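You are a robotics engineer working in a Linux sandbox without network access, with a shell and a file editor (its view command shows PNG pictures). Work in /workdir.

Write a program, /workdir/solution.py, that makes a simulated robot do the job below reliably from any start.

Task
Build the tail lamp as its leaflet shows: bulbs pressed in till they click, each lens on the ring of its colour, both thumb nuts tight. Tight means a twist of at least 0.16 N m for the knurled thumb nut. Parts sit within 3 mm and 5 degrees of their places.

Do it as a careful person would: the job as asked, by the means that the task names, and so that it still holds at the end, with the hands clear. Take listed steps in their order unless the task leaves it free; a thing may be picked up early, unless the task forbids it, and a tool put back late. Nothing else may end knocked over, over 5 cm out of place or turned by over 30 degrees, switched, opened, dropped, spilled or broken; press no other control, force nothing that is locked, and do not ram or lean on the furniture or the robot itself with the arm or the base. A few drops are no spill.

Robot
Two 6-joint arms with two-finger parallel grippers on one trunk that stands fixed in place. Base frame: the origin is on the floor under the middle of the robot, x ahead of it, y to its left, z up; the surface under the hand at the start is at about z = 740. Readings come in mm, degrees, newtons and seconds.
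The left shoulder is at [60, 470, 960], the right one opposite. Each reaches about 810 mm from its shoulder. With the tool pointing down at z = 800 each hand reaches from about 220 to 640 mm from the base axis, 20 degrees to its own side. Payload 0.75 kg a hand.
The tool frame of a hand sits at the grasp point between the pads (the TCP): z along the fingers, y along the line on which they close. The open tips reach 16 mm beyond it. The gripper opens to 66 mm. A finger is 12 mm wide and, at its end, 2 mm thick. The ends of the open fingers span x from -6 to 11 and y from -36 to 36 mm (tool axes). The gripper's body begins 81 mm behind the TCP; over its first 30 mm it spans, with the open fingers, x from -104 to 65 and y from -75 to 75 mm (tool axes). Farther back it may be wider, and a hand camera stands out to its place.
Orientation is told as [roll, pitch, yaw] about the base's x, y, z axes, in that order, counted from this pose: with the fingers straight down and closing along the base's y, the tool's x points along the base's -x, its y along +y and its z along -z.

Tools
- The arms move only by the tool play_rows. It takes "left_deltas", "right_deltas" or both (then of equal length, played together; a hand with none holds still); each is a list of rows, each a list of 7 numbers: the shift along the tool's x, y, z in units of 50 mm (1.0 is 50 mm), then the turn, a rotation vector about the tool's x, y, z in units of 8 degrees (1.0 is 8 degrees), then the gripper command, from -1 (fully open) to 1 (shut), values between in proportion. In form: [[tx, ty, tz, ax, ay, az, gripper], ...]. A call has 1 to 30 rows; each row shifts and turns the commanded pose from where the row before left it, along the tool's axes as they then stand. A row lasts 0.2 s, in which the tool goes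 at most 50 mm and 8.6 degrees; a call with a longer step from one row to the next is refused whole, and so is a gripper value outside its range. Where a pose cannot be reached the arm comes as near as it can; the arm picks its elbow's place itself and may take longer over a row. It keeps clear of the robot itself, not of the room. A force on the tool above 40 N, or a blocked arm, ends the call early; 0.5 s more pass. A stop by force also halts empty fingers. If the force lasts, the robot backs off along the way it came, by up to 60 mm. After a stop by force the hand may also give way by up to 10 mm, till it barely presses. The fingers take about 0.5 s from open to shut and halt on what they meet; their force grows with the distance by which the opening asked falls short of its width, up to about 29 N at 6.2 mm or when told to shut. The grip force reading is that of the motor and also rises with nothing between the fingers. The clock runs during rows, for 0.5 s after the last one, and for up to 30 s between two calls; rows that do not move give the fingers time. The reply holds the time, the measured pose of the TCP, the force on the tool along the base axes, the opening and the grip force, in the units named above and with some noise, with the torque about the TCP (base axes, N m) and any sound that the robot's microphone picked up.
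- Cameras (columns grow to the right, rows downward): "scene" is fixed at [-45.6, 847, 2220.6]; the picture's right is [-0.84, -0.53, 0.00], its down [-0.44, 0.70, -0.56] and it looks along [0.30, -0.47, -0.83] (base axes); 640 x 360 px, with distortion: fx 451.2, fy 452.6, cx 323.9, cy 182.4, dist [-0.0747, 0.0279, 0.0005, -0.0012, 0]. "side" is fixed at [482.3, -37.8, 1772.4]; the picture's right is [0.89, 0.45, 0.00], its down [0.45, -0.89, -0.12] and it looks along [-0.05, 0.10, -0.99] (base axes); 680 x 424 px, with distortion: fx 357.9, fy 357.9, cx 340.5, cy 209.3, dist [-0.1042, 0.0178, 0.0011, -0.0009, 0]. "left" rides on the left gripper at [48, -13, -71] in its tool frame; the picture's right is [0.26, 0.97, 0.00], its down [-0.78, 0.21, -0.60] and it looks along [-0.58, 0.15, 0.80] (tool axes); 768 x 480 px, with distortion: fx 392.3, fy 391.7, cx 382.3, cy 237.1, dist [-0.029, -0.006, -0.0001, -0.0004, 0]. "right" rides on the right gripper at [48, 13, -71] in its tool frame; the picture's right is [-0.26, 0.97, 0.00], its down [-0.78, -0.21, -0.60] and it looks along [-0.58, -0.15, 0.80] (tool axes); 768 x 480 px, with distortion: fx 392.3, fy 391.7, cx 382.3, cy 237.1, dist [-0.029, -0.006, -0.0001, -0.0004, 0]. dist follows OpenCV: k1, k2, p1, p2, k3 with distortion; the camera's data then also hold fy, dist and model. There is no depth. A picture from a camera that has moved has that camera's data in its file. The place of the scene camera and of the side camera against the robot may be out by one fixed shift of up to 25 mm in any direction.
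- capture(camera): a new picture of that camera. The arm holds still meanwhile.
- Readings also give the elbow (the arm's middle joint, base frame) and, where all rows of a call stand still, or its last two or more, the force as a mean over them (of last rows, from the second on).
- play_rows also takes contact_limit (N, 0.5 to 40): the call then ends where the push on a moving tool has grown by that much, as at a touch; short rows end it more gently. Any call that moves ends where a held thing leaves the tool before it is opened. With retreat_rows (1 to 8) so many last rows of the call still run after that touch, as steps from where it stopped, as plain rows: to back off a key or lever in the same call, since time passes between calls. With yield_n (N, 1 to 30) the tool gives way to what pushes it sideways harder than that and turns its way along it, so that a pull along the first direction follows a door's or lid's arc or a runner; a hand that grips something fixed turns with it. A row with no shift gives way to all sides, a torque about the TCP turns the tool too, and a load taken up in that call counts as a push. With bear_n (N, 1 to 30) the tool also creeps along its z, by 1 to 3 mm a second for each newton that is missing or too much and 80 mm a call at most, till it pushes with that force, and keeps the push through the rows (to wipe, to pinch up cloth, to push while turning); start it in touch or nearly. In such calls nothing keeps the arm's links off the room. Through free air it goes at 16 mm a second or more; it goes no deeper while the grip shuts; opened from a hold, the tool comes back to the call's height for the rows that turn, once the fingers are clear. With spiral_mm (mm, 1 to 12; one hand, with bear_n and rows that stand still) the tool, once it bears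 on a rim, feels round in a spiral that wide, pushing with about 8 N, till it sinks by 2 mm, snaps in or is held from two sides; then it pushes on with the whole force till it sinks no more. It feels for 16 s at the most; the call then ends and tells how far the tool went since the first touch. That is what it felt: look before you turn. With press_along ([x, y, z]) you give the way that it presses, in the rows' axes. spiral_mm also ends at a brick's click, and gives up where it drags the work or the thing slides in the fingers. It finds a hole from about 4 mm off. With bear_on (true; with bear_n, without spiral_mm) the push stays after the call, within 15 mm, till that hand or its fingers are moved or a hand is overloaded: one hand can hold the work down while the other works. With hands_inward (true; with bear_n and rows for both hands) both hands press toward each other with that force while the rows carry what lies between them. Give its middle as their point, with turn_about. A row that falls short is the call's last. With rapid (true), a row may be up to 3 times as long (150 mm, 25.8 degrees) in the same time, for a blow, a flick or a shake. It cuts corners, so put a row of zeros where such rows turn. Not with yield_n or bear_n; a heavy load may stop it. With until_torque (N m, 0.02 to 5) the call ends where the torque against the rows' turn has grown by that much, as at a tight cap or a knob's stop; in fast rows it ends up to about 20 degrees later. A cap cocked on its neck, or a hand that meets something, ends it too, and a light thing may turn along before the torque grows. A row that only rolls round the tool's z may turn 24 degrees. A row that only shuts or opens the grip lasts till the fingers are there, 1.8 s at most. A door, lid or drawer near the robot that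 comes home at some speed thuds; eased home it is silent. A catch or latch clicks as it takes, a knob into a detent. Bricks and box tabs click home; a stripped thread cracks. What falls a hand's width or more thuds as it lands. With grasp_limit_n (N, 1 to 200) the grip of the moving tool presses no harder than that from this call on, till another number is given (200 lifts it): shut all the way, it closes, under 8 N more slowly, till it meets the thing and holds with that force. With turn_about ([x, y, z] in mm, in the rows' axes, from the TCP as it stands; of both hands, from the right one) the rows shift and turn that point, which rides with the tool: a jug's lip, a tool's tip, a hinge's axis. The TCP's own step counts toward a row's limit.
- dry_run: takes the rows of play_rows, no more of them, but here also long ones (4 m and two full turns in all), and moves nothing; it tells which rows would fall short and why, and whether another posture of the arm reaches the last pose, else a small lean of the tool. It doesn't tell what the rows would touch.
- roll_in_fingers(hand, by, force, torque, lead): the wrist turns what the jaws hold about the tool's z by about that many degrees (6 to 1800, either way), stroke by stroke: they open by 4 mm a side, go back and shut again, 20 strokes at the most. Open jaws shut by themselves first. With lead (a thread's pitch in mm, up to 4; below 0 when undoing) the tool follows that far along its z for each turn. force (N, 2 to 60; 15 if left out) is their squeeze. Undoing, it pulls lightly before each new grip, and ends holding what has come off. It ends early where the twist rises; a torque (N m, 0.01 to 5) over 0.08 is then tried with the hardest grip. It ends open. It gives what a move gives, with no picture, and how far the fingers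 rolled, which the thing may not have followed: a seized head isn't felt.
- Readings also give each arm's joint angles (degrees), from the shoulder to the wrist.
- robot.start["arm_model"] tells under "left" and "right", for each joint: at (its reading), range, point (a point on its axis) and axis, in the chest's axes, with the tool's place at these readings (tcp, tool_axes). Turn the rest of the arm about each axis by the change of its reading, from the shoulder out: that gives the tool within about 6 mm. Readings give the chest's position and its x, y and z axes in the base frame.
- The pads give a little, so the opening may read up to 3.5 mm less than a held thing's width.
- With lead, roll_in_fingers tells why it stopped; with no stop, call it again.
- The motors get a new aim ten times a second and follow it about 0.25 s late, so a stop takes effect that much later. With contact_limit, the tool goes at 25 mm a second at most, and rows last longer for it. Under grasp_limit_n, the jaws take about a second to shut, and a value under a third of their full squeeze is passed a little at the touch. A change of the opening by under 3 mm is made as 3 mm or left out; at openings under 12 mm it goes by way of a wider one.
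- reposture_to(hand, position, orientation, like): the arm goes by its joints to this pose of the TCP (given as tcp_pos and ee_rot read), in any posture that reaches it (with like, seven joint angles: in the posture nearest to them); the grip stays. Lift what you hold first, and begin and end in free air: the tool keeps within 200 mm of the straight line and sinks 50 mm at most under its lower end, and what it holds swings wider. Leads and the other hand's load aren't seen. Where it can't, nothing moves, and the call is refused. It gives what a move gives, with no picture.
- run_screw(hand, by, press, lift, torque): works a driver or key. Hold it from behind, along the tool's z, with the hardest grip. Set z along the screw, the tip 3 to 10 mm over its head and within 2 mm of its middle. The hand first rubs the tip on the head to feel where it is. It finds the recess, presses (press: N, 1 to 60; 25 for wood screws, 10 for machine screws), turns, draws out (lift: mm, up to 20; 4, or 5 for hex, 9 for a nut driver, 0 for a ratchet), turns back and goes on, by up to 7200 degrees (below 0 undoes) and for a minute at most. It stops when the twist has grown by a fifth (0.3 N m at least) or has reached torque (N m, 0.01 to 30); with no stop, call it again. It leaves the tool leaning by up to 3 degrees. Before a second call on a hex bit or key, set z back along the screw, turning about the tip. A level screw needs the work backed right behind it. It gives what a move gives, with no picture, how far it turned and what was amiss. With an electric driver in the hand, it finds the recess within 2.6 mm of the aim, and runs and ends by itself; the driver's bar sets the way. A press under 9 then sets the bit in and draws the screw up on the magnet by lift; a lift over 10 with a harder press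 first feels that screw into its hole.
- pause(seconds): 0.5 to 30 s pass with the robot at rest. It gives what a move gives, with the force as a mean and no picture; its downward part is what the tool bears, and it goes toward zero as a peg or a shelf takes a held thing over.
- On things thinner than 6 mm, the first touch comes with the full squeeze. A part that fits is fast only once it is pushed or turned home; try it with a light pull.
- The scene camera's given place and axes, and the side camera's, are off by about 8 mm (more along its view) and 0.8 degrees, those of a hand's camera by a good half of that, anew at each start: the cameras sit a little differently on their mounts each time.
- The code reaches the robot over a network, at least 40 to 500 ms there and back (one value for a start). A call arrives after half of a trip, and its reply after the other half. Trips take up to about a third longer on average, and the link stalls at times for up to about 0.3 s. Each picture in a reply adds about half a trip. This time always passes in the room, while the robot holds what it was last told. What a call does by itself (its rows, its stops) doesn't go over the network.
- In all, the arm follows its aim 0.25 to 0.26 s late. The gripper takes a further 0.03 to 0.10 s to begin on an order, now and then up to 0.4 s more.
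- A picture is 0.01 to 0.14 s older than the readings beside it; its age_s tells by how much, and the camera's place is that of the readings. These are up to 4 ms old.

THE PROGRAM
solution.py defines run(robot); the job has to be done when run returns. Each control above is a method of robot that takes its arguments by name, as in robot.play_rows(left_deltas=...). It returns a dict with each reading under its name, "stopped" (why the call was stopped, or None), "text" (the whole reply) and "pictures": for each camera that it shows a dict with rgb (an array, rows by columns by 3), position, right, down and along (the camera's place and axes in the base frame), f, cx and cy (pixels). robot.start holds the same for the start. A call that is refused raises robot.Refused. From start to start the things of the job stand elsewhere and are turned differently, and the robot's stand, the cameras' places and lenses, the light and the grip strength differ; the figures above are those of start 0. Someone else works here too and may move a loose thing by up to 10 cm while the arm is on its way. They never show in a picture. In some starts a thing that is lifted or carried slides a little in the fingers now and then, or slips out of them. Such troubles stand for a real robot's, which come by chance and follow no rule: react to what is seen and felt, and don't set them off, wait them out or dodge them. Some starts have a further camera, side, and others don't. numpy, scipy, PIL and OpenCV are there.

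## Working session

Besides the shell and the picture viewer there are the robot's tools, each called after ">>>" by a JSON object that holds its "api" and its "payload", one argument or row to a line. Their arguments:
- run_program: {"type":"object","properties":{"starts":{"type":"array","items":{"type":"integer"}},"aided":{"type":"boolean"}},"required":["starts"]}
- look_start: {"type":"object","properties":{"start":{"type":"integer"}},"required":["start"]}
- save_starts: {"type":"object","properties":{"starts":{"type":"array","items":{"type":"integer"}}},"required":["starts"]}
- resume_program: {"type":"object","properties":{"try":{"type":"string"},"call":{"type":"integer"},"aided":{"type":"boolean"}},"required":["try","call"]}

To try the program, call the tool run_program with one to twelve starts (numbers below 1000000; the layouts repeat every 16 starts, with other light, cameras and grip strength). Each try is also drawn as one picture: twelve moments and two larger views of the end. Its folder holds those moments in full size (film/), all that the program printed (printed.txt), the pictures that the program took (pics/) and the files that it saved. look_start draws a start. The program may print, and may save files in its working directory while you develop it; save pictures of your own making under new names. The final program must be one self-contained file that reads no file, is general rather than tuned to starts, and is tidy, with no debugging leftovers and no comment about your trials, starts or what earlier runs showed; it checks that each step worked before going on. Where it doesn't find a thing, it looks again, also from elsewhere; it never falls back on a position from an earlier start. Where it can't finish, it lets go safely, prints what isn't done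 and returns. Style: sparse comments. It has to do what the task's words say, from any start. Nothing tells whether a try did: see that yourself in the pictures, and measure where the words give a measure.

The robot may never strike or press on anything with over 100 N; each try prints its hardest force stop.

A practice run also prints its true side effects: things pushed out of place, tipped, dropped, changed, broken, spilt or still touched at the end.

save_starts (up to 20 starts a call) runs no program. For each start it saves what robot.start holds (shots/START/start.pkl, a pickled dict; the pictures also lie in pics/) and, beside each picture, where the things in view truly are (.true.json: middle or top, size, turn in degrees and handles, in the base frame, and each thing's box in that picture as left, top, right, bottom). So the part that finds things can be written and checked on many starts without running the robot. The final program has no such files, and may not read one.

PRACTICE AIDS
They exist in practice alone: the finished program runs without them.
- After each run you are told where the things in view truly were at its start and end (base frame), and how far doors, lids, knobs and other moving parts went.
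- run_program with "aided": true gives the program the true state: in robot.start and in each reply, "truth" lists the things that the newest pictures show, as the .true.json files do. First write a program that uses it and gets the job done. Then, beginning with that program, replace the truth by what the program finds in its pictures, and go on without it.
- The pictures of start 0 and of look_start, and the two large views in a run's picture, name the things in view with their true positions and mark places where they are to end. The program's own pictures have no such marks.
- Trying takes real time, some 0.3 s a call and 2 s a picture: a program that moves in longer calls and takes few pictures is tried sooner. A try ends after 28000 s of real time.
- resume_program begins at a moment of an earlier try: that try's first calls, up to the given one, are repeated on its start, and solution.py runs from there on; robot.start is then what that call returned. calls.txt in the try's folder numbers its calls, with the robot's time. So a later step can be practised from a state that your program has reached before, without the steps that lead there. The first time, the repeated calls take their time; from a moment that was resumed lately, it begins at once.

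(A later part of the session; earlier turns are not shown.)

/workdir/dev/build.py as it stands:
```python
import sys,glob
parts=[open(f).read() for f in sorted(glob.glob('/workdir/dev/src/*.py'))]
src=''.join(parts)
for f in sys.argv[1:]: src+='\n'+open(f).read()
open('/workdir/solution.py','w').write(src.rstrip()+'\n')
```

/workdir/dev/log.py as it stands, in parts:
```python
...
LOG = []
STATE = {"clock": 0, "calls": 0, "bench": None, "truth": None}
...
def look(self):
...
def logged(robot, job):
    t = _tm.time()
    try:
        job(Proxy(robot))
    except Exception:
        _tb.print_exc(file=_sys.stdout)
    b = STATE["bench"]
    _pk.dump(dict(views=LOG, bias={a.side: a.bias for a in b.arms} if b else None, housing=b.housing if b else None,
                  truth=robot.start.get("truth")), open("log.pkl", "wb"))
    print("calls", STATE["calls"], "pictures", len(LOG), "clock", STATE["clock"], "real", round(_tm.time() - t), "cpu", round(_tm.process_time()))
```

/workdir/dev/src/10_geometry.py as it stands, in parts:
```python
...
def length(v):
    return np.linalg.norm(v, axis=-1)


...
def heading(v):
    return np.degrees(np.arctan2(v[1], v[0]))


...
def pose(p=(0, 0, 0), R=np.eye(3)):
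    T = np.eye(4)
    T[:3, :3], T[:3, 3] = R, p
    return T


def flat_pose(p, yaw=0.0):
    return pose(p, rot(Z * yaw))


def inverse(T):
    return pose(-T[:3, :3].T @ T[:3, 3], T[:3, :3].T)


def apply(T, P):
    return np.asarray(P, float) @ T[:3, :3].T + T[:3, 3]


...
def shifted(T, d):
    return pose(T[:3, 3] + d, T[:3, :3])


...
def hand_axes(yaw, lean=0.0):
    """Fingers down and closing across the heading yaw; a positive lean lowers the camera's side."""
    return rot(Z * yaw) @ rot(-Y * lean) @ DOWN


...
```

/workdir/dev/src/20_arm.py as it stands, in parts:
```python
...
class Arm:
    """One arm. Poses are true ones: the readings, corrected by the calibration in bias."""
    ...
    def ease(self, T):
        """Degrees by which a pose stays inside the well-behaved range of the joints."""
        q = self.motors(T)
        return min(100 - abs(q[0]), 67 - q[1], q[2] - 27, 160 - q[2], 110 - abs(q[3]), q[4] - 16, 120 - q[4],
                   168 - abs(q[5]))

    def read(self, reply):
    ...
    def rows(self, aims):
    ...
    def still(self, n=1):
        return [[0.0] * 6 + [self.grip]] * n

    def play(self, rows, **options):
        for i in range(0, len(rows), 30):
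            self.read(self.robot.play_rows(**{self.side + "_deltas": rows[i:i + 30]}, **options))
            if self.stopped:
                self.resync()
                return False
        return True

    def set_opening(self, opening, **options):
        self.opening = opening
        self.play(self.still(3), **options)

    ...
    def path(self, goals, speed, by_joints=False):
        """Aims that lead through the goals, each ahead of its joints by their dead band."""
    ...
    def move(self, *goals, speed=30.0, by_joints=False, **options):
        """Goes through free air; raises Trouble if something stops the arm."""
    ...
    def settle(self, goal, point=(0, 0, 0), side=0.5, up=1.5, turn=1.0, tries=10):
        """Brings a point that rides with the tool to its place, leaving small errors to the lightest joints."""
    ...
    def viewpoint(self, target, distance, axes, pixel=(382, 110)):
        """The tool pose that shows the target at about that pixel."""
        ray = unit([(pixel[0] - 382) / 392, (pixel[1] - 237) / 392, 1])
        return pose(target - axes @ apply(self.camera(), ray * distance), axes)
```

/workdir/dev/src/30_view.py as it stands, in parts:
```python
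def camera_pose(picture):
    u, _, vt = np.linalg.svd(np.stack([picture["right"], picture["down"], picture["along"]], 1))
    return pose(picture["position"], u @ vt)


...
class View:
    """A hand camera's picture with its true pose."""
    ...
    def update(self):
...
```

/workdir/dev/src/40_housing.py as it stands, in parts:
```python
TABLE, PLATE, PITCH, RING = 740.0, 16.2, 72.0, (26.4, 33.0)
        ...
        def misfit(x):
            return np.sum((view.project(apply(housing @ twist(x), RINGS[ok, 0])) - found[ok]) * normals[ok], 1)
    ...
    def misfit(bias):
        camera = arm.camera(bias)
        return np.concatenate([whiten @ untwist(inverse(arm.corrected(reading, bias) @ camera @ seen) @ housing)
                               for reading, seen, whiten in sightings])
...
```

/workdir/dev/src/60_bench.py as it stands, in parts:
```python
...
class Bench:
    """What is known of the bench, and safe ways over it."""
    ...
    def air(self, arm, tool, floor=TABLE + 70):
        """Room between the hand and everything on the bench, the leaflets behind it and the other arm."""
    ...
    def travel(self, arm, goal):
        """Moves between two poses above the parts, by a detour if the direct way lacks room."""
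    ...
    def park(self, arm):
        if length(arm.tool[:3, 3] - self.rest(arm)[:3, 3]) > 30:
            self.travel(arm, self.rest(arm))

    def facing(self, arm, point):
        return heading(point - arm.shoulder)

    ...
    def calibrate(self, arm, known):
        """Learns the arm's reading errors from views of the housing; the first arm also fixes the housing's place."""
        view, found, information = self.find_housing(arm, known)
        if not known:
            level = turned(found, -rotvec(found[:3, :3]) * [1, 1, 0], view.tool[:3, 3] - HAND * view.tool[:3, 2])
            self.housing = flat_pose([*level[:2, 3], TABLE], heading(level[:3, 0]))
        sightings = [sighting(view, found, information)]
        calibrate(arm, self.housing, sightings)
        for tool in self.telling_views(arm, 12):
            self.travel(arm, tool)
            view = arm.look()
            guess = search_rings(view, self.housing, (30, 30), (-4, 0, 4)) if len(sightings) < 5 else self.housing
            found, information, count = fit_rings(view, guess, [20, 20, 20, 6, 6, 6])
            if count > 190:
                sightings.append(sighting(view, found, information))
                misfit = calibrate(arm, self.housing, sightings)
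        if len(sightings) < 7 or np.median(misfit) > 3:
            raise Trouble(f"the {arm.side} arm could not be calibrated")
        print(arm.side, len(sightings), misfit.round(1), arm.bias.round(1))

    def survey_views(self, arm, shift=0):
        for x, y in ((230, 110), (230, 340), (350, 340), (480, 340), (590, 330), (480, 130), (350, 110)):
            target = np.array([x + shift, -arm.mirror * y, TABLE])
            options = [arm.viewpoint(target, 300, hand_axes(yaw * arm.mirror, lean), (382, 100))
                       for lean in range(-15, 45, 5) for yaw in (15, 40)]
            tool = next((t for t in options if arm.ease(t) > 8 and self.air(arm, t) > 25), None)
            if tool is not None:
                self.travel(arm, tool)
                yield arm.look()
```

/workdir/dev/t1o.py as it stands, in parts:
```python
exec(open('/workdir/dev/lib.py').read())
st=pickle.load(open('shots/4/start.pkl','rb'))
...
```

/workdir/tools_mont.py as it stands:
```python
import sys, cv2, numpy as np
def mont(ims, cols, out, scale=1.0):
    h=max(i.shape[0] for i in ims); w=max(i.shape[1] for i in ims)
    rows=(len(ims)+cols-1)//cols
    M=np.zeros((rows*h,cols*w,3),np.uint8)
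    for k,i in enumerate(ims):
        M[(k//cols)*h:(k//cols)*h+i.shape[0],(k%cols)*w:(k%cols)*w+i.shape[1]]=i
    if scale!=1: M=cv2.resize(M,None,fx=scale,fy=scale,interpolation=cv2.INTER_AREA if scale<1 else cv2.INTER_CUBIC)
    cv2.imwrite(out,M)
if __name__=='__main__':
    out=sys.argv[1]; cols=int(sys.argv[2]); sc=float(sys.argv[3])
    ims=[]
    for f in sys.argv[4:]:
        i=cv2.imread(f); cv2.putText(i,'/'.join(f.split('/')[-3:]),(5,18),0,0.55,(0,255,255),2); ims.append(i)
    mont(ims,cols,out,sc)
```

>>> {"api": "run_program", "payload": {
  "starts": [1,4,6,12],
  "aided": true
}}

```text
start 1: the program ran to its end; ended at 130 s after 85 calls; force stops 0; side effects: none; picture: runs/006_start1/film.png
truly, at the start (base frame, mm): tail lamp housing middle [477.0, -10.0, 757.0], turned -86.0 degrees; lamp reflector middle [330.0, 180.0, 750.0], turned 38.0 degrees; orange lens middle [560.0, -215.0, 765.0], turned -8.0 degrees; lamp reflector middle [582.0, 216.0, 750.0], turned -169.0 degrees; red lens middle [409.0, -250.0, 765.0], turned -6.0 degrees; lamp reflector middle [425.0, 240.0, 750.0], turned 116.0 degrees; white lens middle [331.0, -139.0, 765.0], turned -42.0 degrees; chrome bezel middle [582.0, 4.0, 752.0], turned -87.0 degrees; wedge bulb middle [442.0, 316.0, 750.0], turned -134.0 degrees; wedge bulb middle [363.0, -41.0, 750.0], turned -85.0 degrees; wedge bulb middle [384.0, -335.0, 750.0], turned -119.0 degrees; knurled thumb nut middle [332.0, -212.0, 747.0], turned 1.0 degrees; knurled thumb nut middle [314.0, -56.0, 747.0], turned 38.0 degrees
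truly, at the end (base frame, mm): tail lamp housing middle [477.0, -10.0, 757.0], turned -86.0 degrees; lamp reflector middle [330.0, 180.0, 750.0], turned 38.0 degrees; orange lens middle [560.0, -215.0, 765.0], turned -8.0 degrees; lamp reflector middle [582.0, 216.0, 750.0], turned -169.0 degrees; red lens middle [409.0, -250.0, 765.0], turned -6.0 degrees; lamp reflector middle [425.0, 240.0, 750.0], turned 116.0 degrees; white lens middle [331.0, -139.0, 765.0], turned -42.0 degrees; chrome bezel middle [582.0, 4.0, 752.0], turned -87.0 degrees; wedge bulb middle [442.0, 316.0, 750.0], turned -134.0 degrees; wedge bulb middle [363.0, -41.0, 750.0], turned -85.0 degrees; wedge bulb middle [384.0, -335.0, 750.0], turned -119.0 degrees; knurled thumb nut middle [332.0, -212.0, 747.0], turned 1.0 degrees; knurled thumb nut middle [314.0, -56.0, 747.0], turned 38.0 degrees; dirty filter middle [506.0, -515.0, 762.0], turned -84.0 degrees; wing nut middle [484.0, -691.0, 873.0], turned -87.0 degrees; air cleaner lid middle [487.0, -751.0, 866.0], turned -87.0 degrees
91 -1.49  0.74  0.62 -0.06] q [ 34. -10. 121.   4.  81.  17.]
  l move err [ 1.2  -2.1   0.82  0.28 -0.06 -0.45] q [24. 10. 98.  2. 86.  9.]
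  l move err [-0.81 -1.95 -0.27  0.41  0.27 -0.31] q [ 21.  33.  62.  -5.  98. -18.]
  l move err [ 0.13 -2.49 -1.35  0.56 -0.38 -0.12] q [16. 35. 57.  0. 87.  1.]
  l move err [-1.17  1.36 -1.43  0.31  0.41  0.05] q [40. 43. 42.  1. 98. 26.]
  l move err [-2.05  0.34 -0.76  0.09  0.37 -0.26] q [ 48.  38.  53.   7. 100.  34.]
  l move err [ 0.48 -0.82 -4.33  0.52  0.97 -0.19] q [ 18. -20. 119.  -0.  79.  -2.]
  r move err [ 1.09 -1.46  0.85  0.39 -0.15 -0.05] q [56. 32. 51. -5. 89. 31.]
  r move err [ 1.17  1.23  1.16  0.33  0.1  -0.01] q [ 63.  44.  48. -22.  99.  -6.]
  r move err [ 1.77 -0.77  0.9  -0.02 -0.06 -0.32] q [ 62.  46.  40. -23.  92. -37.]
  r move err [-3.28 -0.31 -2.02 -0.5   0.29  0.21] q [ 45.  51.  43.   5.  78. -21.]
  r move err [-1.89 -1.37 -1.37 -0.69  0.16  0.25] q [ 28.  38.  62.  25.  87. -42.]
  r move err [ 0.85 -3.05 -0.28 -0.48  0.13 -0.17] q [ 26.  31.  73.  32.  69. -79.]
  r move err [-0.22 -1.33 -2.18 -0.52 -0.04 -0.41] q [ 30.  14. 105.  43.  41. -38.]
  r move err [-1.44 -2.76 -1.31 -0.31  0.03  0.41] q [ 60.  12. 110. -37.  33.  29.]
  r move err [ 2.3   2.03 -1.36  0.52  0.02 -0.03] q [ 72.  31.  80. -38.  66.  58.]
  r move err [ 0.82 -0.16  0.01 -0.05  0.1   0.4 ] q [ 69.  22.  93. -39.  50. 111.]
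  r move err [ 0.5   1.28  0.89  0.41 -0.17  0.15] q [46. 31. 67. 21. 67. 68.]
  r move err [ 1.39  0.65 -0.67  0.4  -0.27  0.23] q [35. 32. 63. 23. 73. 58.]
  r move err [ 0.64 -0.39 -1.27  0.09 -0.23  0.06] q [36. 44. 62. 25. 64. 55.]
right 13 [0.8 0.6 0.6 0.6 0.5 0.4 0.4 0.7 0.4 0.8 0.7 0.6 0.4] [ 0.1 -0.6  0.1 -1.5 -0.9 -0.6  1.7  0.2  2.  -0.   0.1  0.1  4.9 -6.5  1.5 -0.4  0.6  2. ]
  r move err [-2.86  0.69 -1.93 -0.16  0.47 -0.37] q [58. 21. 82. 11. 88. 44.]
  r move err [-0.11  0.32 -1.88 -0.4   0.7  -0.52] q [ 33. -11. 123.   6.  82.  19.]
  r move err [ 1.58  0.02  1.1  -0.24 -0.47 -0.33] q [ 23.   8. 101.   4.  87.   9.]
  r move err [ 0.    0.32  1.37 -0.36 -0.55 -0.42] q [ 16.  32.  65.   3. 100.   4.]
  r move err [-1.84  0.5  -0.09 -0.56 -0.54 -0.13] q [14. 42. 46.  2. 99.  2.]
  r move err [ 0.9  -0.58  6.59  0.05 -0.41 -0.19] q [39. 41. 49.  4. 96. 26.]
  r move err [ 0.37 -1.97  5.48  0.51 -0.11 -0.27] q [ 47.  37.  56.   9. 100.  35.]
  r move err [ 1.75  0.96 -1.28 -0.81  1.08 -0.3 ] q [ 18. -23. 122.   2.  80.   1.]
calls 85 pictures 42 clock 130.0 real 100 cpu 5

start 4: the program ran to its end; ended at 126 s after 85 calls; force stops 0; side effects: none; picture: runs/006_start4/film.png
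truly, at the start (base frame, mm): tail lamp housing middle [482.0, -51.0, 757.0], turned -90.0 degrees; lamp reflector middle [435.0, 272.0, 750.0], turned -107.0 degrees; orange lens middle [536.0, -296.0, 765.0], turned -162.0 degrees; lamp reflector middle [516.0, 300.0, 750.0], turned 82.0 degrees; red lens middle [355.0, -280.0, 765.0], turned 75.0 degrees; lamp reflector middle [594.0, 310.0, 750.0], turned -70.0 degrees; white lens middle [415.0, -364.0, 765.0], turned 88.0 degrees; chrome bezel middle [586.0, 1.0, 752.0], turned -90.0 degrees; wedge bulb middle [313.0, -134.0, 750.0], turned -76.0 degrees; wedge bulb middle [556.0, 222.0, 750.0], turned 127.0 degrees; wedge bulb middle [318.0, 316.0, 750.0], turned 66.0 degrees; knurled thumb nut middle [392.0, 148.0, 747.0], turned 177.0 degrees; knurled thumb nut middle [296.0, -15.0, 747.0], turned 42.0 degrees
truly, at the end (base frame, mm): tail lamp housing middle [482.0, -51.0, 757.0], turned -90.0 degrees; lamp reflector middle [435.0, 272.0, 750.0], turned -107.0 degrees; orange lens middle [536.0, -296.0, 765.0], turned -162.0 degrees; lamp reflector middle [516.0, 300.0, 750.0], turned 82.0 degrees; red lens middle [355.0, -280.0, 765.0], turned 75.0 degrees; lamp reflector middle [594.0, 310.0, 750.0], turned -70.0 degrees; white lens middle [415.0, -364.0, 765.0], turned 88.0 degrees; chrome bezel middle [586.0, 1.0, 752.0], turned -90.0 degrees; wedge bulb middle [313.0, -134.0, 750.0], turned -76.0 degrees; wedge bulb middle [556.0, 222.0, 750.0], turned 127.0 degrees; wedge bulb middle [318.0, 316.0, 750.0], turned 66.0 degrees; knurled thumb nut middle [392.0, 148.0, 747.0], turned 177.0 degrees; knurled thumb nut middle [296.0, -15.0, 747.0], turned 42.0 degrees; dirty filter middle [482.0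, -513.0, 762.0], turned -87.0 degrees; wing nut middle [451.0, -688.0, 873.0], turned -90.0 degrees; air cleaner lid middle [450.0, -748.0, 866.0], turned -90.0 degrees
truly, parts that move: blue kit box left back ear turns from 90 (shut) to 0 (open) degrees: 0 at the start, 0 to 0 on the way, 0 at the end
.6  -1.72  0.64  0.63 -0.16] q [ 33. -10. 123.   5.  81.  17.]
  l move err [ 2.99  0.78  0.41  0.4   0.05 -0.1 ] q [ 24.   9. 101.   3.  86.   8.]
  l move err [ 0.27  0.77  0.24  0.67 -0.05 -0.24] q [ 18.  34.  63.   2. 100.   3.]
  l move err [-1.84 -0.52  0.34  0.2  -0.05 -0.18] q [16. 34. 61.  1. 86.  1.]
  l move err [-1.57 -0.2   0.42 -0.17 -0.   -0.06] q [40. 42. 46.  3. 97. 25.]
  l move err [-3.19  0.22  0.09 -0.38  0.41  0.15] q [ 48.  37.  56.   8. 100.  33.]
  l move err [ 1.37 -0.59 -5.08  0.12  0.66  0.17] q [ 19. -21. 120.   1.  81.  -1.]
  r move err [-0.2   1.05  1.33  0.43 -0.46  0.03] q [51. 27. 59. -4. 85. 26.]
  r move err [-0.6   0.73  0.54  0.26 -0.2   0.2 ] q [ 60.  40.  57. -22.  95.  -6.]
  r move err [ 0.88  1.12  2.93  0.77 -0.31 -0.08] q [ 60.  39.  53. -24.  87. -35.]
  r move err [-1.9  -2.9  -0.05 -0.18  0.29 -0.27] q [ 57.  50.  49. -24.  78. -35.]
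  r move err [-0.8   2.04  2.26  0.17 -0.4  -0.01] q [ 39.  49.  48.   9.  79. -57.]
  r move err [-0.95 -0.08 -0.47 -0.13 -0.16 -0.  ] q [ 24.  33.  72.  24.  84. -47.]
  r move err [-0.49  0.02 -0.04 -0.21 -0.42  0.1 ] q [ 18.  32.  77.  40.  73. -66.]
  r move err [-0.11 -0.69 -2.34 -0.5   0.13 -0.08] q [ 27.  10. 111.  44.  40. -43.]
  r move err [ 0.19  2.45  1.96  0.17 -0.29  0.09] q [32. 27. 73. 23. 69. 53.]
  r move err [-0.82 -1.29 -0.94 -0.03  0.04 -0.01] q [43. 26. 75. 21. 63. 64.]
  r move err [-1.22 -0.2  -0.5   0.15  0.09  0.18] q [ 60.  53.  47. -30.  81.  92.]
  r move err [-3.54 -0.82 -4.86 -0.5   0.58  0.37] q [ 67.  18.  99. -41.  49. 112.]
  r move err [-1.08  0.26 -1.05 -0.13  0.44  0.26] q [ 59.   8. 116. -41.  32.  32.]
right 13 [0.7 0.5 0.5 0.8 0.5 0.5 1.3 0.8 0.5 0.5 1.  1.1 0.7] [ 0.  -0.2  0.6 -0.5 -0.8  1.5 -0.9 -0.2 -5.8 -0.4 -0.1 -0.  17.9  0.8  0.7 -0.  -0.1  1.2]
  r move err [-0.98 -0.26  0.18  0.3   0.23  0.07] q [59. 20. 85. 11. 86. 43.]
  r move err [-0.28 -2.55 -2.7  -0.68  0.57  0.01] q [ 35. -12. 125.   6.  81.  18.]
  r move err [ 2.17 -0.4   0.87 -0.47 -0.17  0.13] q [ 24.   7. 104.   4.  84.   8.]
  r move err [-0.68 -0.19 -0.04 -0.6  -0.16  0.16] q [17. 30. 69.  2. 96.  2.]
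  r move err [-1.17  0.73  0.02 -0.22 -0.37  0.34] q [15. 39. 53.  1. 94. -0.]
  r move err [-1.4  -1.91  0.77 -0.01  0.28 -0.2 ] q [40. 39. 53.  3. 93. 25.]
  r move err [-1.78 -0.27  1.81  0.39  0.32 -0.08] q [48. 35. 61.  8. 97. 32.]
  r move err [-0.    0.24 -2.17 -0.53  0.96 -0.12] q [ 19. -25. 123.   1.  81.  -1.]
calls 85 pictures 42 clock 126.3 real 98 cpu 5

start 6: the program ran to its end; ended at 126 s after 85 calls; force stops 0; side effects: none; picture: runs/006_start6/film.png
truly, at the start (base frame, mm): tail lamp housing middle [491.0, 126.0, 757.0], turned -90.0 degrees; lamp reflector middle [334.0, 346.0, 750.0], turned 29.0 degrees; orange lens middle [375.0, -33.0, 765.0], turned 125.0 degrees; lamp reflector middle [508.0, 431.0, 750.0], turned 17.0 degrees; red lens middle [386.0, -174.0, 765.0], turned -84.0 degrees; lamp reflector middle [433.0, 343.0, 750.0], turned -104.0 degrees; white lens middle [485.0, -144.0, 765.0], turned 88.0 degrees; chrome bezel middle [612.0, 114.0, 752.0], turned -86.0 degrees; wedge bulb middle [555.0, 334.0, 750.0], turned -81.0 degrees; wedge bulb middle [413.0, 432.0, 750.0], turned 92.0 degrees; wedge bulb middle [324.0, 271.0, 750.0], turned -84.0 degrees; knurled thumb nut middle [491.0, 358.0, 747.0], turned 92.0 degrees; knurled thumb nut middle [440.0, -249.0, 747.0], turned -106.0 degrees
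truly, at the end (base frame, mm): tail lamp housing middle [491.0, 126.0, 757.0], turned -90.0 degrees; lamp reflector middle [334.0, 346.0, 750.0], turned 29.0 degrees; orange lens middle [375.0, -33.0, 765.0], turned 125.0 degrees; lamp reflector middle [508.0, 431.0, 750.0], turned 17.0 degrees; red lens middle [386.0, -174.0, 765.0], turned -84.0 degrees; lamp reflector middle [433.0, 343.0, 750.0], turned -104.0 degrees; white lens middle [485.0, -144.0, 765.0], turned 88.0 degrees; chrome bezel middle [612.0, 114.0, 752.0], turned -86.0 degrees; wedge bulb middle [555.0, 334.0, 750.0], turned -81.0 degrees; wedge bulb middle [413.0, 432.0, 750.0], turned 92.0 degrees; wedge bulb middle [324.0, 271.0, 750.0], turned -84.0 degrees; knurled thumb nut middle [491.0, 358.0, 747.0], turned 92.0 degrees; knurled thumb nut middle [440.0, -249.0, 747.0], turned -106.0 degrees; wing nut middle [529.0, -583.0, 873.0], turned -86.0 degrees; dirty filter middle [547.0, -406.0, 762.0], turned -83.0 degrees; air cleaner lid middle [533.0, -643.0, 866.0], turned -86.0 degrees
move err [-1.22 -0.73  0.45  0.64  0.93 -0.16] q [ 33. -10. 122.   6.  80.  17.]
  l move err [ 1.83 -2.96  1.59  0.34 -0.25 -0.28] q [ 23.   9. 100.   4.  85.   8.]
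  l move err [ 0.    0.91 -0.12  0.43  0.01  0.01] q [18. 34. 61.  2. 99.  3.]
  l move err [-0.76 -0.32 -0.36  0.19 -0.07 -0.31] q [16. 45. 40.  2. 99.  2.]
  l move err [-2.68  2.3  -2.75 -0.05  0.4   0.44] q [40. 43. 42.  3. 98. 25.]
  l move err [ 1.9  -3.43  2.11 -0.25 -0.04  0.18] q [48. 36. 57.  9. 99. 33.]
  l move err [ 1.25 -2.16 -3.46  0.66  1.03 -0.03] q [ 18. -22. 121.   2.  79.  -2.]
  r move err [ 2.83 -1.23  1.93  0.37  0.06 -0.23] q [ 69.  43.  43. -18.  77.  45.]
  r move err [ 0.13  4.1   1.36  0.45 -0.52  0.04] q [57. 53. 46. -8. 51. 19.]
  r move err [-0.17 -0.99  0.34 -0.03  0.32  0.01] q [ 66.  40.  64. -23.  64.   5.]
  r move err [ 0.67 -0.08  1.82  0.24  0.02  0.05] q [ 64.  30.  81. -28.  38.  17.]
  r move err [ 0.57  1.37  3.17  0.33 -0.03 -0.14] q [58. 27. 85. -7. 30. 45.]
  r move err [ 1.5   1.07  2.58  0.23  0.24 -0.04] q [57. 38. 63. 10. 55. 40.]
  r move err [-0.94  0.97 -1.79 -0.32  0.01 -0.06] q [45. 43. 53. 22. 72. -2.]
  r move err [-0.55 -0.37 -2.21 -0.31  0.09 -0.09] q [ 51.  46.  44.   4.  79. -20.]
  r move err [ 1.21 -0.09 -1.11  0.16  0.11 -0.26] q [ 58.  43.  46. -10.  67. -39.]
  r move err [-2.27 -1.45 -3.19 -0.25  0.32 -0.15] q [ 52.  32.  77.  -9.  46. -42.]
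  r move err [-0.38 -0.65  0.03 -0.07 -0.12 -0.06] q [ 47.  28.  85.  18.  32. -60.]
  r move err [ 0.65 -0.18 -0.97 -0.11 -0.01 -0.44] q [ 42.  33.  75.  31.  46. -22.]
  r move err [ 1.17 -0.76 -1.17 -0.02  0.03 -0.08] q [ 72.  43.  56. -32.  58.  96.]
right 13 [0.6 0.4 0.2 0.5 0.3 0.5 0.4 0.6 0.3 0.5 0.3 0.5 0.5] [ 0.   0.2 -0.1  0.5  1.4 -2.   1.4  1.  -0.7 -0.5 -0.3 -0.3 15.7 -4.3  0.8 -0.1 -0.1  1. ]
  r move err [-1.69 -1.15 -3.77 -0.57  0.54  0.05] q [60. 19. 84. 10. 85. 46.]
  r move err [-1.7  -2.01 -3.11 -1.25  0.43 -0.13] q [ 35. -13. 125.   6.  79.  21.]
  r move err [ 0.51  1.12 -0.18 -0.6  -0.02  0.02] q [ 24.   6. 104.   3.  83.  11.]
  r move err [ 0.22  0.37 -0.49 -0.65 -0.11  0.03] q [18. 29. 70.  1. 95.  6.]
  r move err [-0.29  1.66  1.21 -0.25 -0.1   0.35] q [16. 37. 54.  0. 92.  4.]
  r move err [-1.35 -0.62  1.62  0.03  0.13 -0.18] q [41. 38. 53.  2. 92. 29.]
  r move err [-1.17 -2.34  0.99  0.18  0.51 -0.21] q [49. 35. 60.  8. 96. 37.]
  r move err [ 2.6   1.38 -5.1  -0.94  0.92  0.22] q [ 20. -25. 124.   0.  79.   3.]
calls 85 pictures 42 clock 126.0 real 97 cpu 5

start 12: the program ran to its end; ended at 143 s after 87 calls; force stops 0; side effects: none; picture: runs/006_start12/film.png
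truly, at the start (base frame, mm): tail lamp housing middle [465.0, -107.0, 757.0], turned -93.0 degrees; lamp reflector middle [517.0, 136.0, 750.0], turned 4.0 degrees; orange lens middle [403.0, -363.0, 765.0], turned 166.0 degrees; lamp reflector middle [426.0, 219.0, 750.0], turned 151.0 degrees; red lens middle [351.0, -216.0, 765.0], turned -160.0 degrees; lamp reflector middle [592.0, 81.0, 750.0], turned 173.0 degrees; white lens middle [533.0, -432.0, 765.0], turned 74.0 degrees; chrome bezel middle [587.0, -114.0, 752.0], turned -93.0 degrees; wedge bulb middle [506.0, 210.0, 750.0], turned 158.0 degrees; wedge bulb middle [318.0, 192.0, 750.0], turned -114.0 degrees; wedge bulb middle [391.0, 89.0, 750.0], turned 142.0 degrees; knurled thumb nut middle [305.0, -376.0, 747.0], turned 157.0 degrees; knurled thumb nut middle [480.0, -341.0, 747.0], turned 38.0 degrees
truly, at the end (base frame, mm): tail lamp housing middle [465.0, -107.0, 757.0], turned -93.0 degrees; lamp reflector middle [517.0, 136.0, 750.0], turned 4.0 degrees; orange lens middle [403.0, -363.0, 765.0], turned 166.0 degrees; lamp reflector middle [426.0, 219.0, 750.0], turned 151.0 degrees; red lens middle [351.0, -216.0, 765.0], turned -160.0 degrees; lamp reflector middle [592.0, 81.0, 750.0], turned 173.0 degrees; white lens middle [533.0, -432.0, 765.0], turned 74.0 degrees; chrome bezel middle [587.0, -114.0, 752.0], turned -93.0 degrees; wedge bulb middle [506.0, 210.0, 750.0], turned 158.0 degrees; wedge bulb middle [318.0, 192.0, 750.0], turned -114.0 degrees; wedge bulb middle [391.0, 89.0, 750.0], turned 142.0 degrees; knurled thumb nut middle [305.0, -376.0, 747.0], turned 157.0 degrees; knurled thumb nut middle [480.0, -341.0, 747.0], turned 38.0 degrees; dirty filter middle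 [456.0, -622.0, 762.0], turned -90.0 degrees; wing nut middle [416.0, -795.0, 873.0], turned -93.0 degrees
truly, parts that move: blue kit box left back ear turns from 90 (shut) to 0 (open) degrees: 0 at the start, 0 to 0 on the way, 0 at the end
44  0.61  0.66  0.09] q [ 35. -13. 124.   6.  82.  18.]
  l move err [ 2.98 -0.23  3.44  0.19 -0.19  0.18] q [ 24.   6. 103.   4.  86.   8.]
  l move err [-0.36 -0.55  0.6   0.58 -0.39 -0.22] q [17. 30. 67.  3. 99.  2.]
  l move err [-1.43 -0.17  0.44  0.1  -0.27  0.15] q [15. 39. 50.  1. 96. -0.]
  l move err [ 0.94  0.05  0.32 -0.19 -0.16  0.19] q [40. 39. 50.  3. 96. 25.]
  l move err [-2.    1.06  1.93 -0.19  0.24  0.41] q [ 47.  36.  57.   9. 100.  32.]
  l move err [ 0.53 -2.09 -3.1   0.63  1.11  0.01] q [ 19. -23. 122.   1.  80.  -1.]
  r move err [ 0.71  0.96  1.66  0.45 -0.01  0.2 ] q [46. 28. 55. -0. 98. 21.]
  r move err [-0.54  2.07 -1.22 -0.11  0.    0.12] q [23. 36. 57. 29. 90. 19.]
  r move err [ 0.45 -0.74 -1.02  0.19 -0.19 -0.03] q [28. 29. 87. 31. 54. 41.]
  r move err [ 1.06 -0.4   0.58  0.21  0.13  0.24] q [41. 48. 50. 15. 85. 64.]
  r move err [ 0.54 -1.8   0.89  0.18  0.25 -0.33] q [ 66.  51.  42. -15. 101.  61.]
  r move err [-0.58 -0.89  0.77  0.18  0.09 -0.22] q [ 70.  43.  57. -32.  90.  73.]
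  r move err [-1.2   0.13 -4.36 -0.32  0.24  0.17] q [ 65.   7. 114. -41.  43. 114.]
  r move err [ 1.11  0.31  0.18  0.32 -0.2  -0.23] q [ 59.  24.  79. -22.  75. -33.]
  r move err [-0.78  2.63 -0.76  0.04 -0.2   0.24] q [ 41.  41.  64.  -6.  82. -52.]
  r move err [-1.49  0.1  -1.89 -0.06  0.02  0.26] q [ 10.  25.  89.  43.  71. -75.]
  r move err [ 1.01 -0.66 -0.83 -0.19 -0.21 -0.1 ] q [ 24.  29.  91.  39.  53. -92.]
  r move err [ 1.79 -1.17 -3.43 -0.43  0.08 -0.01] q [ 18.   3. 121.  50.  41. -54.]
  r move err [ 0.39 -0.17 -0.07 -0.42 -0.35  0.11] q [ 34.   0. 126.  -3.  29. -54.]
right 13 [0.7 0.7 0.5 0.8 0.9 0.8 0.8 0.7 0.8 0.7 0.6 0.8 0.8] [ -0.   -0.7   0.   -3.7   1.1   2.8  -0.3  -2.1  -0.5  -0.3  -0.    0.  -17.6  13.4   0.1  -0.4   0.6  -0.7]
  r move err [0.   1.49 1.47 0.84 0.63 0.06] q [57. 21. 83. 12. 87. 38.]
  r move err [ 2.26 -1.49 -2.19 -0.11  0.24  0.16] q [ 31.  -9. 121.   8.  81.  12.]
  r move err [ 4.04 -0.71  1.65 -0.18 -0.47 -0.07] q [22. 11. 98.  6. 86.  3.]
  r move err [-0.29 -2.64  0.09 -0.31  0.04  0.04] q [ 20.  34.  61.  -1.  98. -23.]
  r move err [-0.92 -1.71 -0.74 -0.42 -0.02 -0.02] q [15. 28. 71.  4. 75. -4.]
  r move err [ 1.06 -2.33 -0.18  0.03  0.22 -0.08] q [39. 44. 42.  5. 97. 21.]
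  r move err [-0.6  -3.38 -0.1   0.07  0.6  -0.17] q [ 46.  38.  54.  11. 100.  28.]
  r move err [ 2.47 -1.31 -4.66 -0.55  0.79  0.16] q [ 16. -20. 119.   4.  79.  -8.]
calls 87 pictures 43 clock 142.7 real 104 cpu 5
```

```bash
cd /workdir && cat >> dev/lib.py <<'E'
import json,os
class Run:
    def __init__(self,name):
        self.dir=glob.glob(f'/workdir/runs/{name}*')[0] if not name.startswith('/') else name; self.name=os.path.basename(self.dir)
        self.start=int(self.name.split('start')[1]); D=pickle.load(open(self.dir+'/log.pkl','rb')); self.__dict__.update(D)
        self.files=[f for f in sorted(glob.glob(self.dir+'/pics/*.json'),key=lambda f:int(os.path.basename(f).split('_')[0])) if not os.path.basename(f).startswith('000') and 'true' not in f and ('left' in f or 'right' in f)]
    def find(self,*tags): return [i for i,e in enumerate(self.views) if all(t in e['tag'] for t in tags)]
    def view(self,i,final=False):
        e=self.views[i]; p=json.load(open(self.files[i])); p['rgb']=cv2.imread(self.files[i][:-4]+'png')[:,:,::-1].copy()
        a=fake_arm(0,e['side']); a.mount=e['mount']; a.bias=self.bias[e['side']] if final else e['bias']; a.reading=camera_pose(p)@inverse(a.mount); a.width=e['width']
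        v=View(p,a); v.raw=p['rgb']; v.e=e; v.index=i; return v
    def to_true(self):
        h=[t for t in self.truth if 'housing' in t['name']][0]
        return flat_pose([*h['centre'][:2],740],h['yaw']+90)@flat_pose([5,0,0])@inverse(self.housing)
_starts={}
def fake_arm(start,side):
    if start not in _starts: _starts[start]=pickle.load(open(f'/workdir/shots/{start}/start.pkl','rb'))
    return Arm(types.SimpleNamespace(start=_starts[start]),side)
E
python - <<'E'
import re
p='/workdir/dev/log.py'; s=open(p).read()
s=s.replace("    t = _tm.time()\n","    t = _tm.time(); real = _sys.stdout; _sys.stdout = open('out.txt', 'w', buffering=1)\n")
s=s.replace('    print("calls"','    _sys.stdout.close(); _sys.stdout = real; print("".join(open("out.txt").readlines()[-2:])[-300:], end="")\n    print("calls"')
open(p,'w').write(s)
E
cat > dev/v.py <<'E'
# usage: v.py run cols scale idx|tag ...
exec(open('/workdir/dev/lib.py').read())
r=Run(sys.argv[1]); idx=[]
for a in sys.argv[4:]:
    if ':' in a: lo,hi=a.split(':'); idx+=list(range(len(r.views)))[int(lo) if lo else None:int(hi) if hi else None]
    elif a.lstrip('-').isdigit(): idx.append(int(a)%len(r.views))
    else: idx+=r.find(*a.split(','))
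ims=[]
for i in idx:
    im=cv2.imread(r.files[i][:-4]+'png')[::-1,::-1].copy(); e=r.views[i]
    cv2.putText(im,f"{i} c{e['call']} {e['side'][0]} {' '.join(e['tag'][:2])} {e['note'] or ''}",(5,22),0,0.75,(0,255,255),2); ims.append(im)
mont(ims,int(sys.argv[2]),'/workdir/tmp/a.png',float(sys.argv[3]))
E
python dev/v.py 006_start6 4 0.5 survey_views; grep -h "^left\|^right" runs/006*/printed.txt | cut -c1-200
```

```text
left 13 [0.5 0.7 0.6 0.7 0.8 0.4 0.7 0.7 0.6 0.8 0.7 0.3 0.3] [ -0.1  -0.2   0.2   0.5   1.1  -1.9   0.2  -0.2   3.9  -0.1  -0.2  -0.1 -14.6  -8.3   0.1   0.    0.1   1.8]
right 13 [0.8 0.6 0.6 0.6 0.5 0.4 0.4 0.7 0.4 0.8 0.7 0.6 0.4] [ 0.1 -0.6  0.1 -1.5 -0.9 -0.6  1.7  0.2  2.  -0.   0.1  0.1  4.9 -6.5  1.5 -0.4  0.6  2. ]
left 13 [0.6 0.5 0.7 0.7 0.6 0.3 0.3 0.4 0.7 0.5 0.6 0.4 0.4] [ 0.1  0.  -0.1 -0.8 -0.   2.  -4.   3.7  9.3 -0.1  0.1  0.1  8.6  8.8  1.   0.1  0.1 -2. ]
right 13 [0.7 0.7 0.5 0.8 0.9 0.8 0.8 0.7 0.8 0.7 0.6 0.8 0.8] [ -0.   -0.7   0.   -3.7   1.1   2.8  -0.3  -2.1  -0.5  -0.3  -0.    0.  -17.6  13.4   0.1  -0.4   0.6  -0.7]
left 13 [0.6 0.6 0.8 0.9 0.7 1.2 1.2 0.9 0.4 0.4 0.9 0.6 0.9] [-0.  -0.4  0.  -0.5 -1.3 -0.9 -2.8  2.8 -5.8 -0.1 -0.2 -0.1 -4.7 -1.2  1.8  0.4  0.3  0.9]
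right 13 [0.7 0.5 0.5 0.8 0.5 0.5 1.3 0.8 0.5 0.5 1.  1.1 0.7] [ 0.  -0.2  0.6 -0.5 -0.8  1.5 -0.9 -0.2 -5.8 -0.4 -0.1 -0.  17.9  0.8  0.7 -0.  -0.1  1.2]
left 13 [0.7 0.5 0.7 0.5 0.7 0.9 0.8 0.5 0.6 0.5 0.6 0.2 0.6] [-0.  -0.  -0.1 -1.2  1.3 -1.1  1.5 -0.3  0.5 -0.2  0.  -0.  -4.9 -4.9 -0.4  0.1 -0.   0.8]
right 13 [0.6 0.4 0.2 0.5 0.3 0.5 0.4 0.6 0.3 0.5 0.3 0.5 0.5] [ 0.   0.2 -0.1  0.5  1.4 -2.   1.4  1.  -0.7 -0.5 -0.3 -0.3 15.7 -4.3  0.8 -0.1 -0.1  1. ]
```

View /workdir/tmp/a.png

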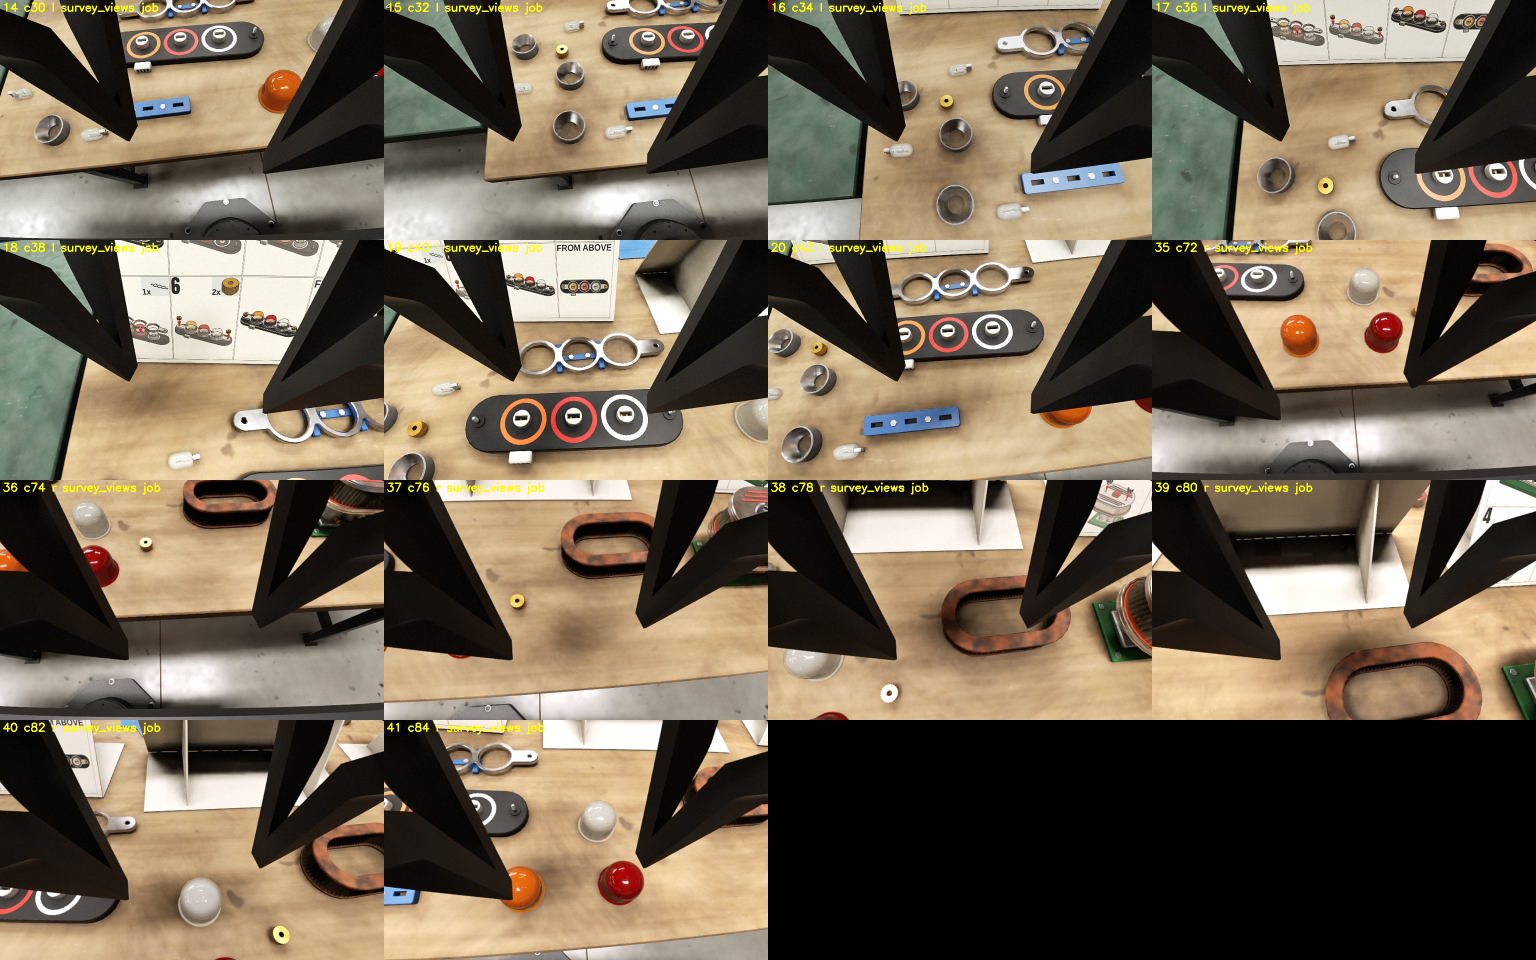

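```bash
cd /workdir && python - <<'E'
p='dev/src/60_bench.py'; s=open(p).read()
s=s.replace("""        for x, y in ((230, 110), (230, 340), (350, 340), (480, 340), (590, 330), (480, 130), (350, 110)):
            target = np.array([x + shift, -arm.mirror * y, TABLE])
""","""        for x, y in ((-170, 90), (-170, 290), (-50, 290), (70, 290), (60, 100)):
            target = apply(self.housing, [x + shift, -arm.mirror * (y + shift), 0])
""")
s=s.replace("        print(arm.side, len(sightings), misfit.round(1), arm.bias.round(1))\n","")
open(p,'w').write(s)
E
cat > dev/t1.py <<'E'
def hover(b, a, p, d):
    for lean in range(5, 45, 5):
        for yaw in (0, 25, -25, 50):
            t = a.viewpoint(p, d, hand_axes(b.facing(a, p) + yaw, lean), (382, 130))
            if a.ease(t) > 8 and b.air(a, t, TABLE + 55) > 8:
                b.travel(a, t); return a.look()
def job(robot):
    b = STATE["bench"] = Bench(robot)
    b.park(b.right)
    for a in b.arms:
        b.calibrate(a, a is b.right); print(a.bias)
        for v in b.survey_views(a): pass
        if a is b.left: things = {(t['name'], *t['centre']): t for e in LOG for t in (e['truth'] or [])}
        else: things = {(t['name'], *t['centre']): t for e in LOG for t in (e['truth'] or [])}
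        h = [t for t in things.values() if 'housing' in t['name']][0]
        M = b.housing @ inverse(flat_pose([*h['centre'][:2], 740], h['yaw'] + 90) @ flat_pose([5, 0, 0]))
        for t in things.values():
            if any(k in t['name'] for k in ('bulb', 'thumb', 'lens', 'reflector')) and (t['centre'][1] > 0) == (a is b.left):
                STATE['note'] = t['name']; hover(b, a, apply(M, t['centre']), 175)
        STATE['note'] = None
        b.park(a)
    a = b.left if length(b.housing[:2, 3] - b.left.shoulder[:2]) < 640 else b.right
    p = apply(b.housing, [-22, -72 * a.mirror, 24])
    T = pose(p, hand_axes(heading(b.housing[:3, 0]) + 30 * a.mirror, 25)); T = shifted(T, -T[:3, :3] @ [3, 0, 16])
    a.set_opening(0); b.travel(a, shifted(T, Z * 90)); a.move(T); a.settle(T)
    for i in range(8):
        a.play(a.rows([shifted(a.aim, b.housing[:3, 0] * 3)]) + a.still(2)); print(apply(inverse(b.housing), apply(a.tool, [3, 0, 16])), a.force)
    a.move(T); a.move(shifted(T, Z * 90))
    print("done")
def run(robot): logged(robot, job)
E
python dev/build.py dev/log.py dev/t1.py
```

```text
(no output)
```

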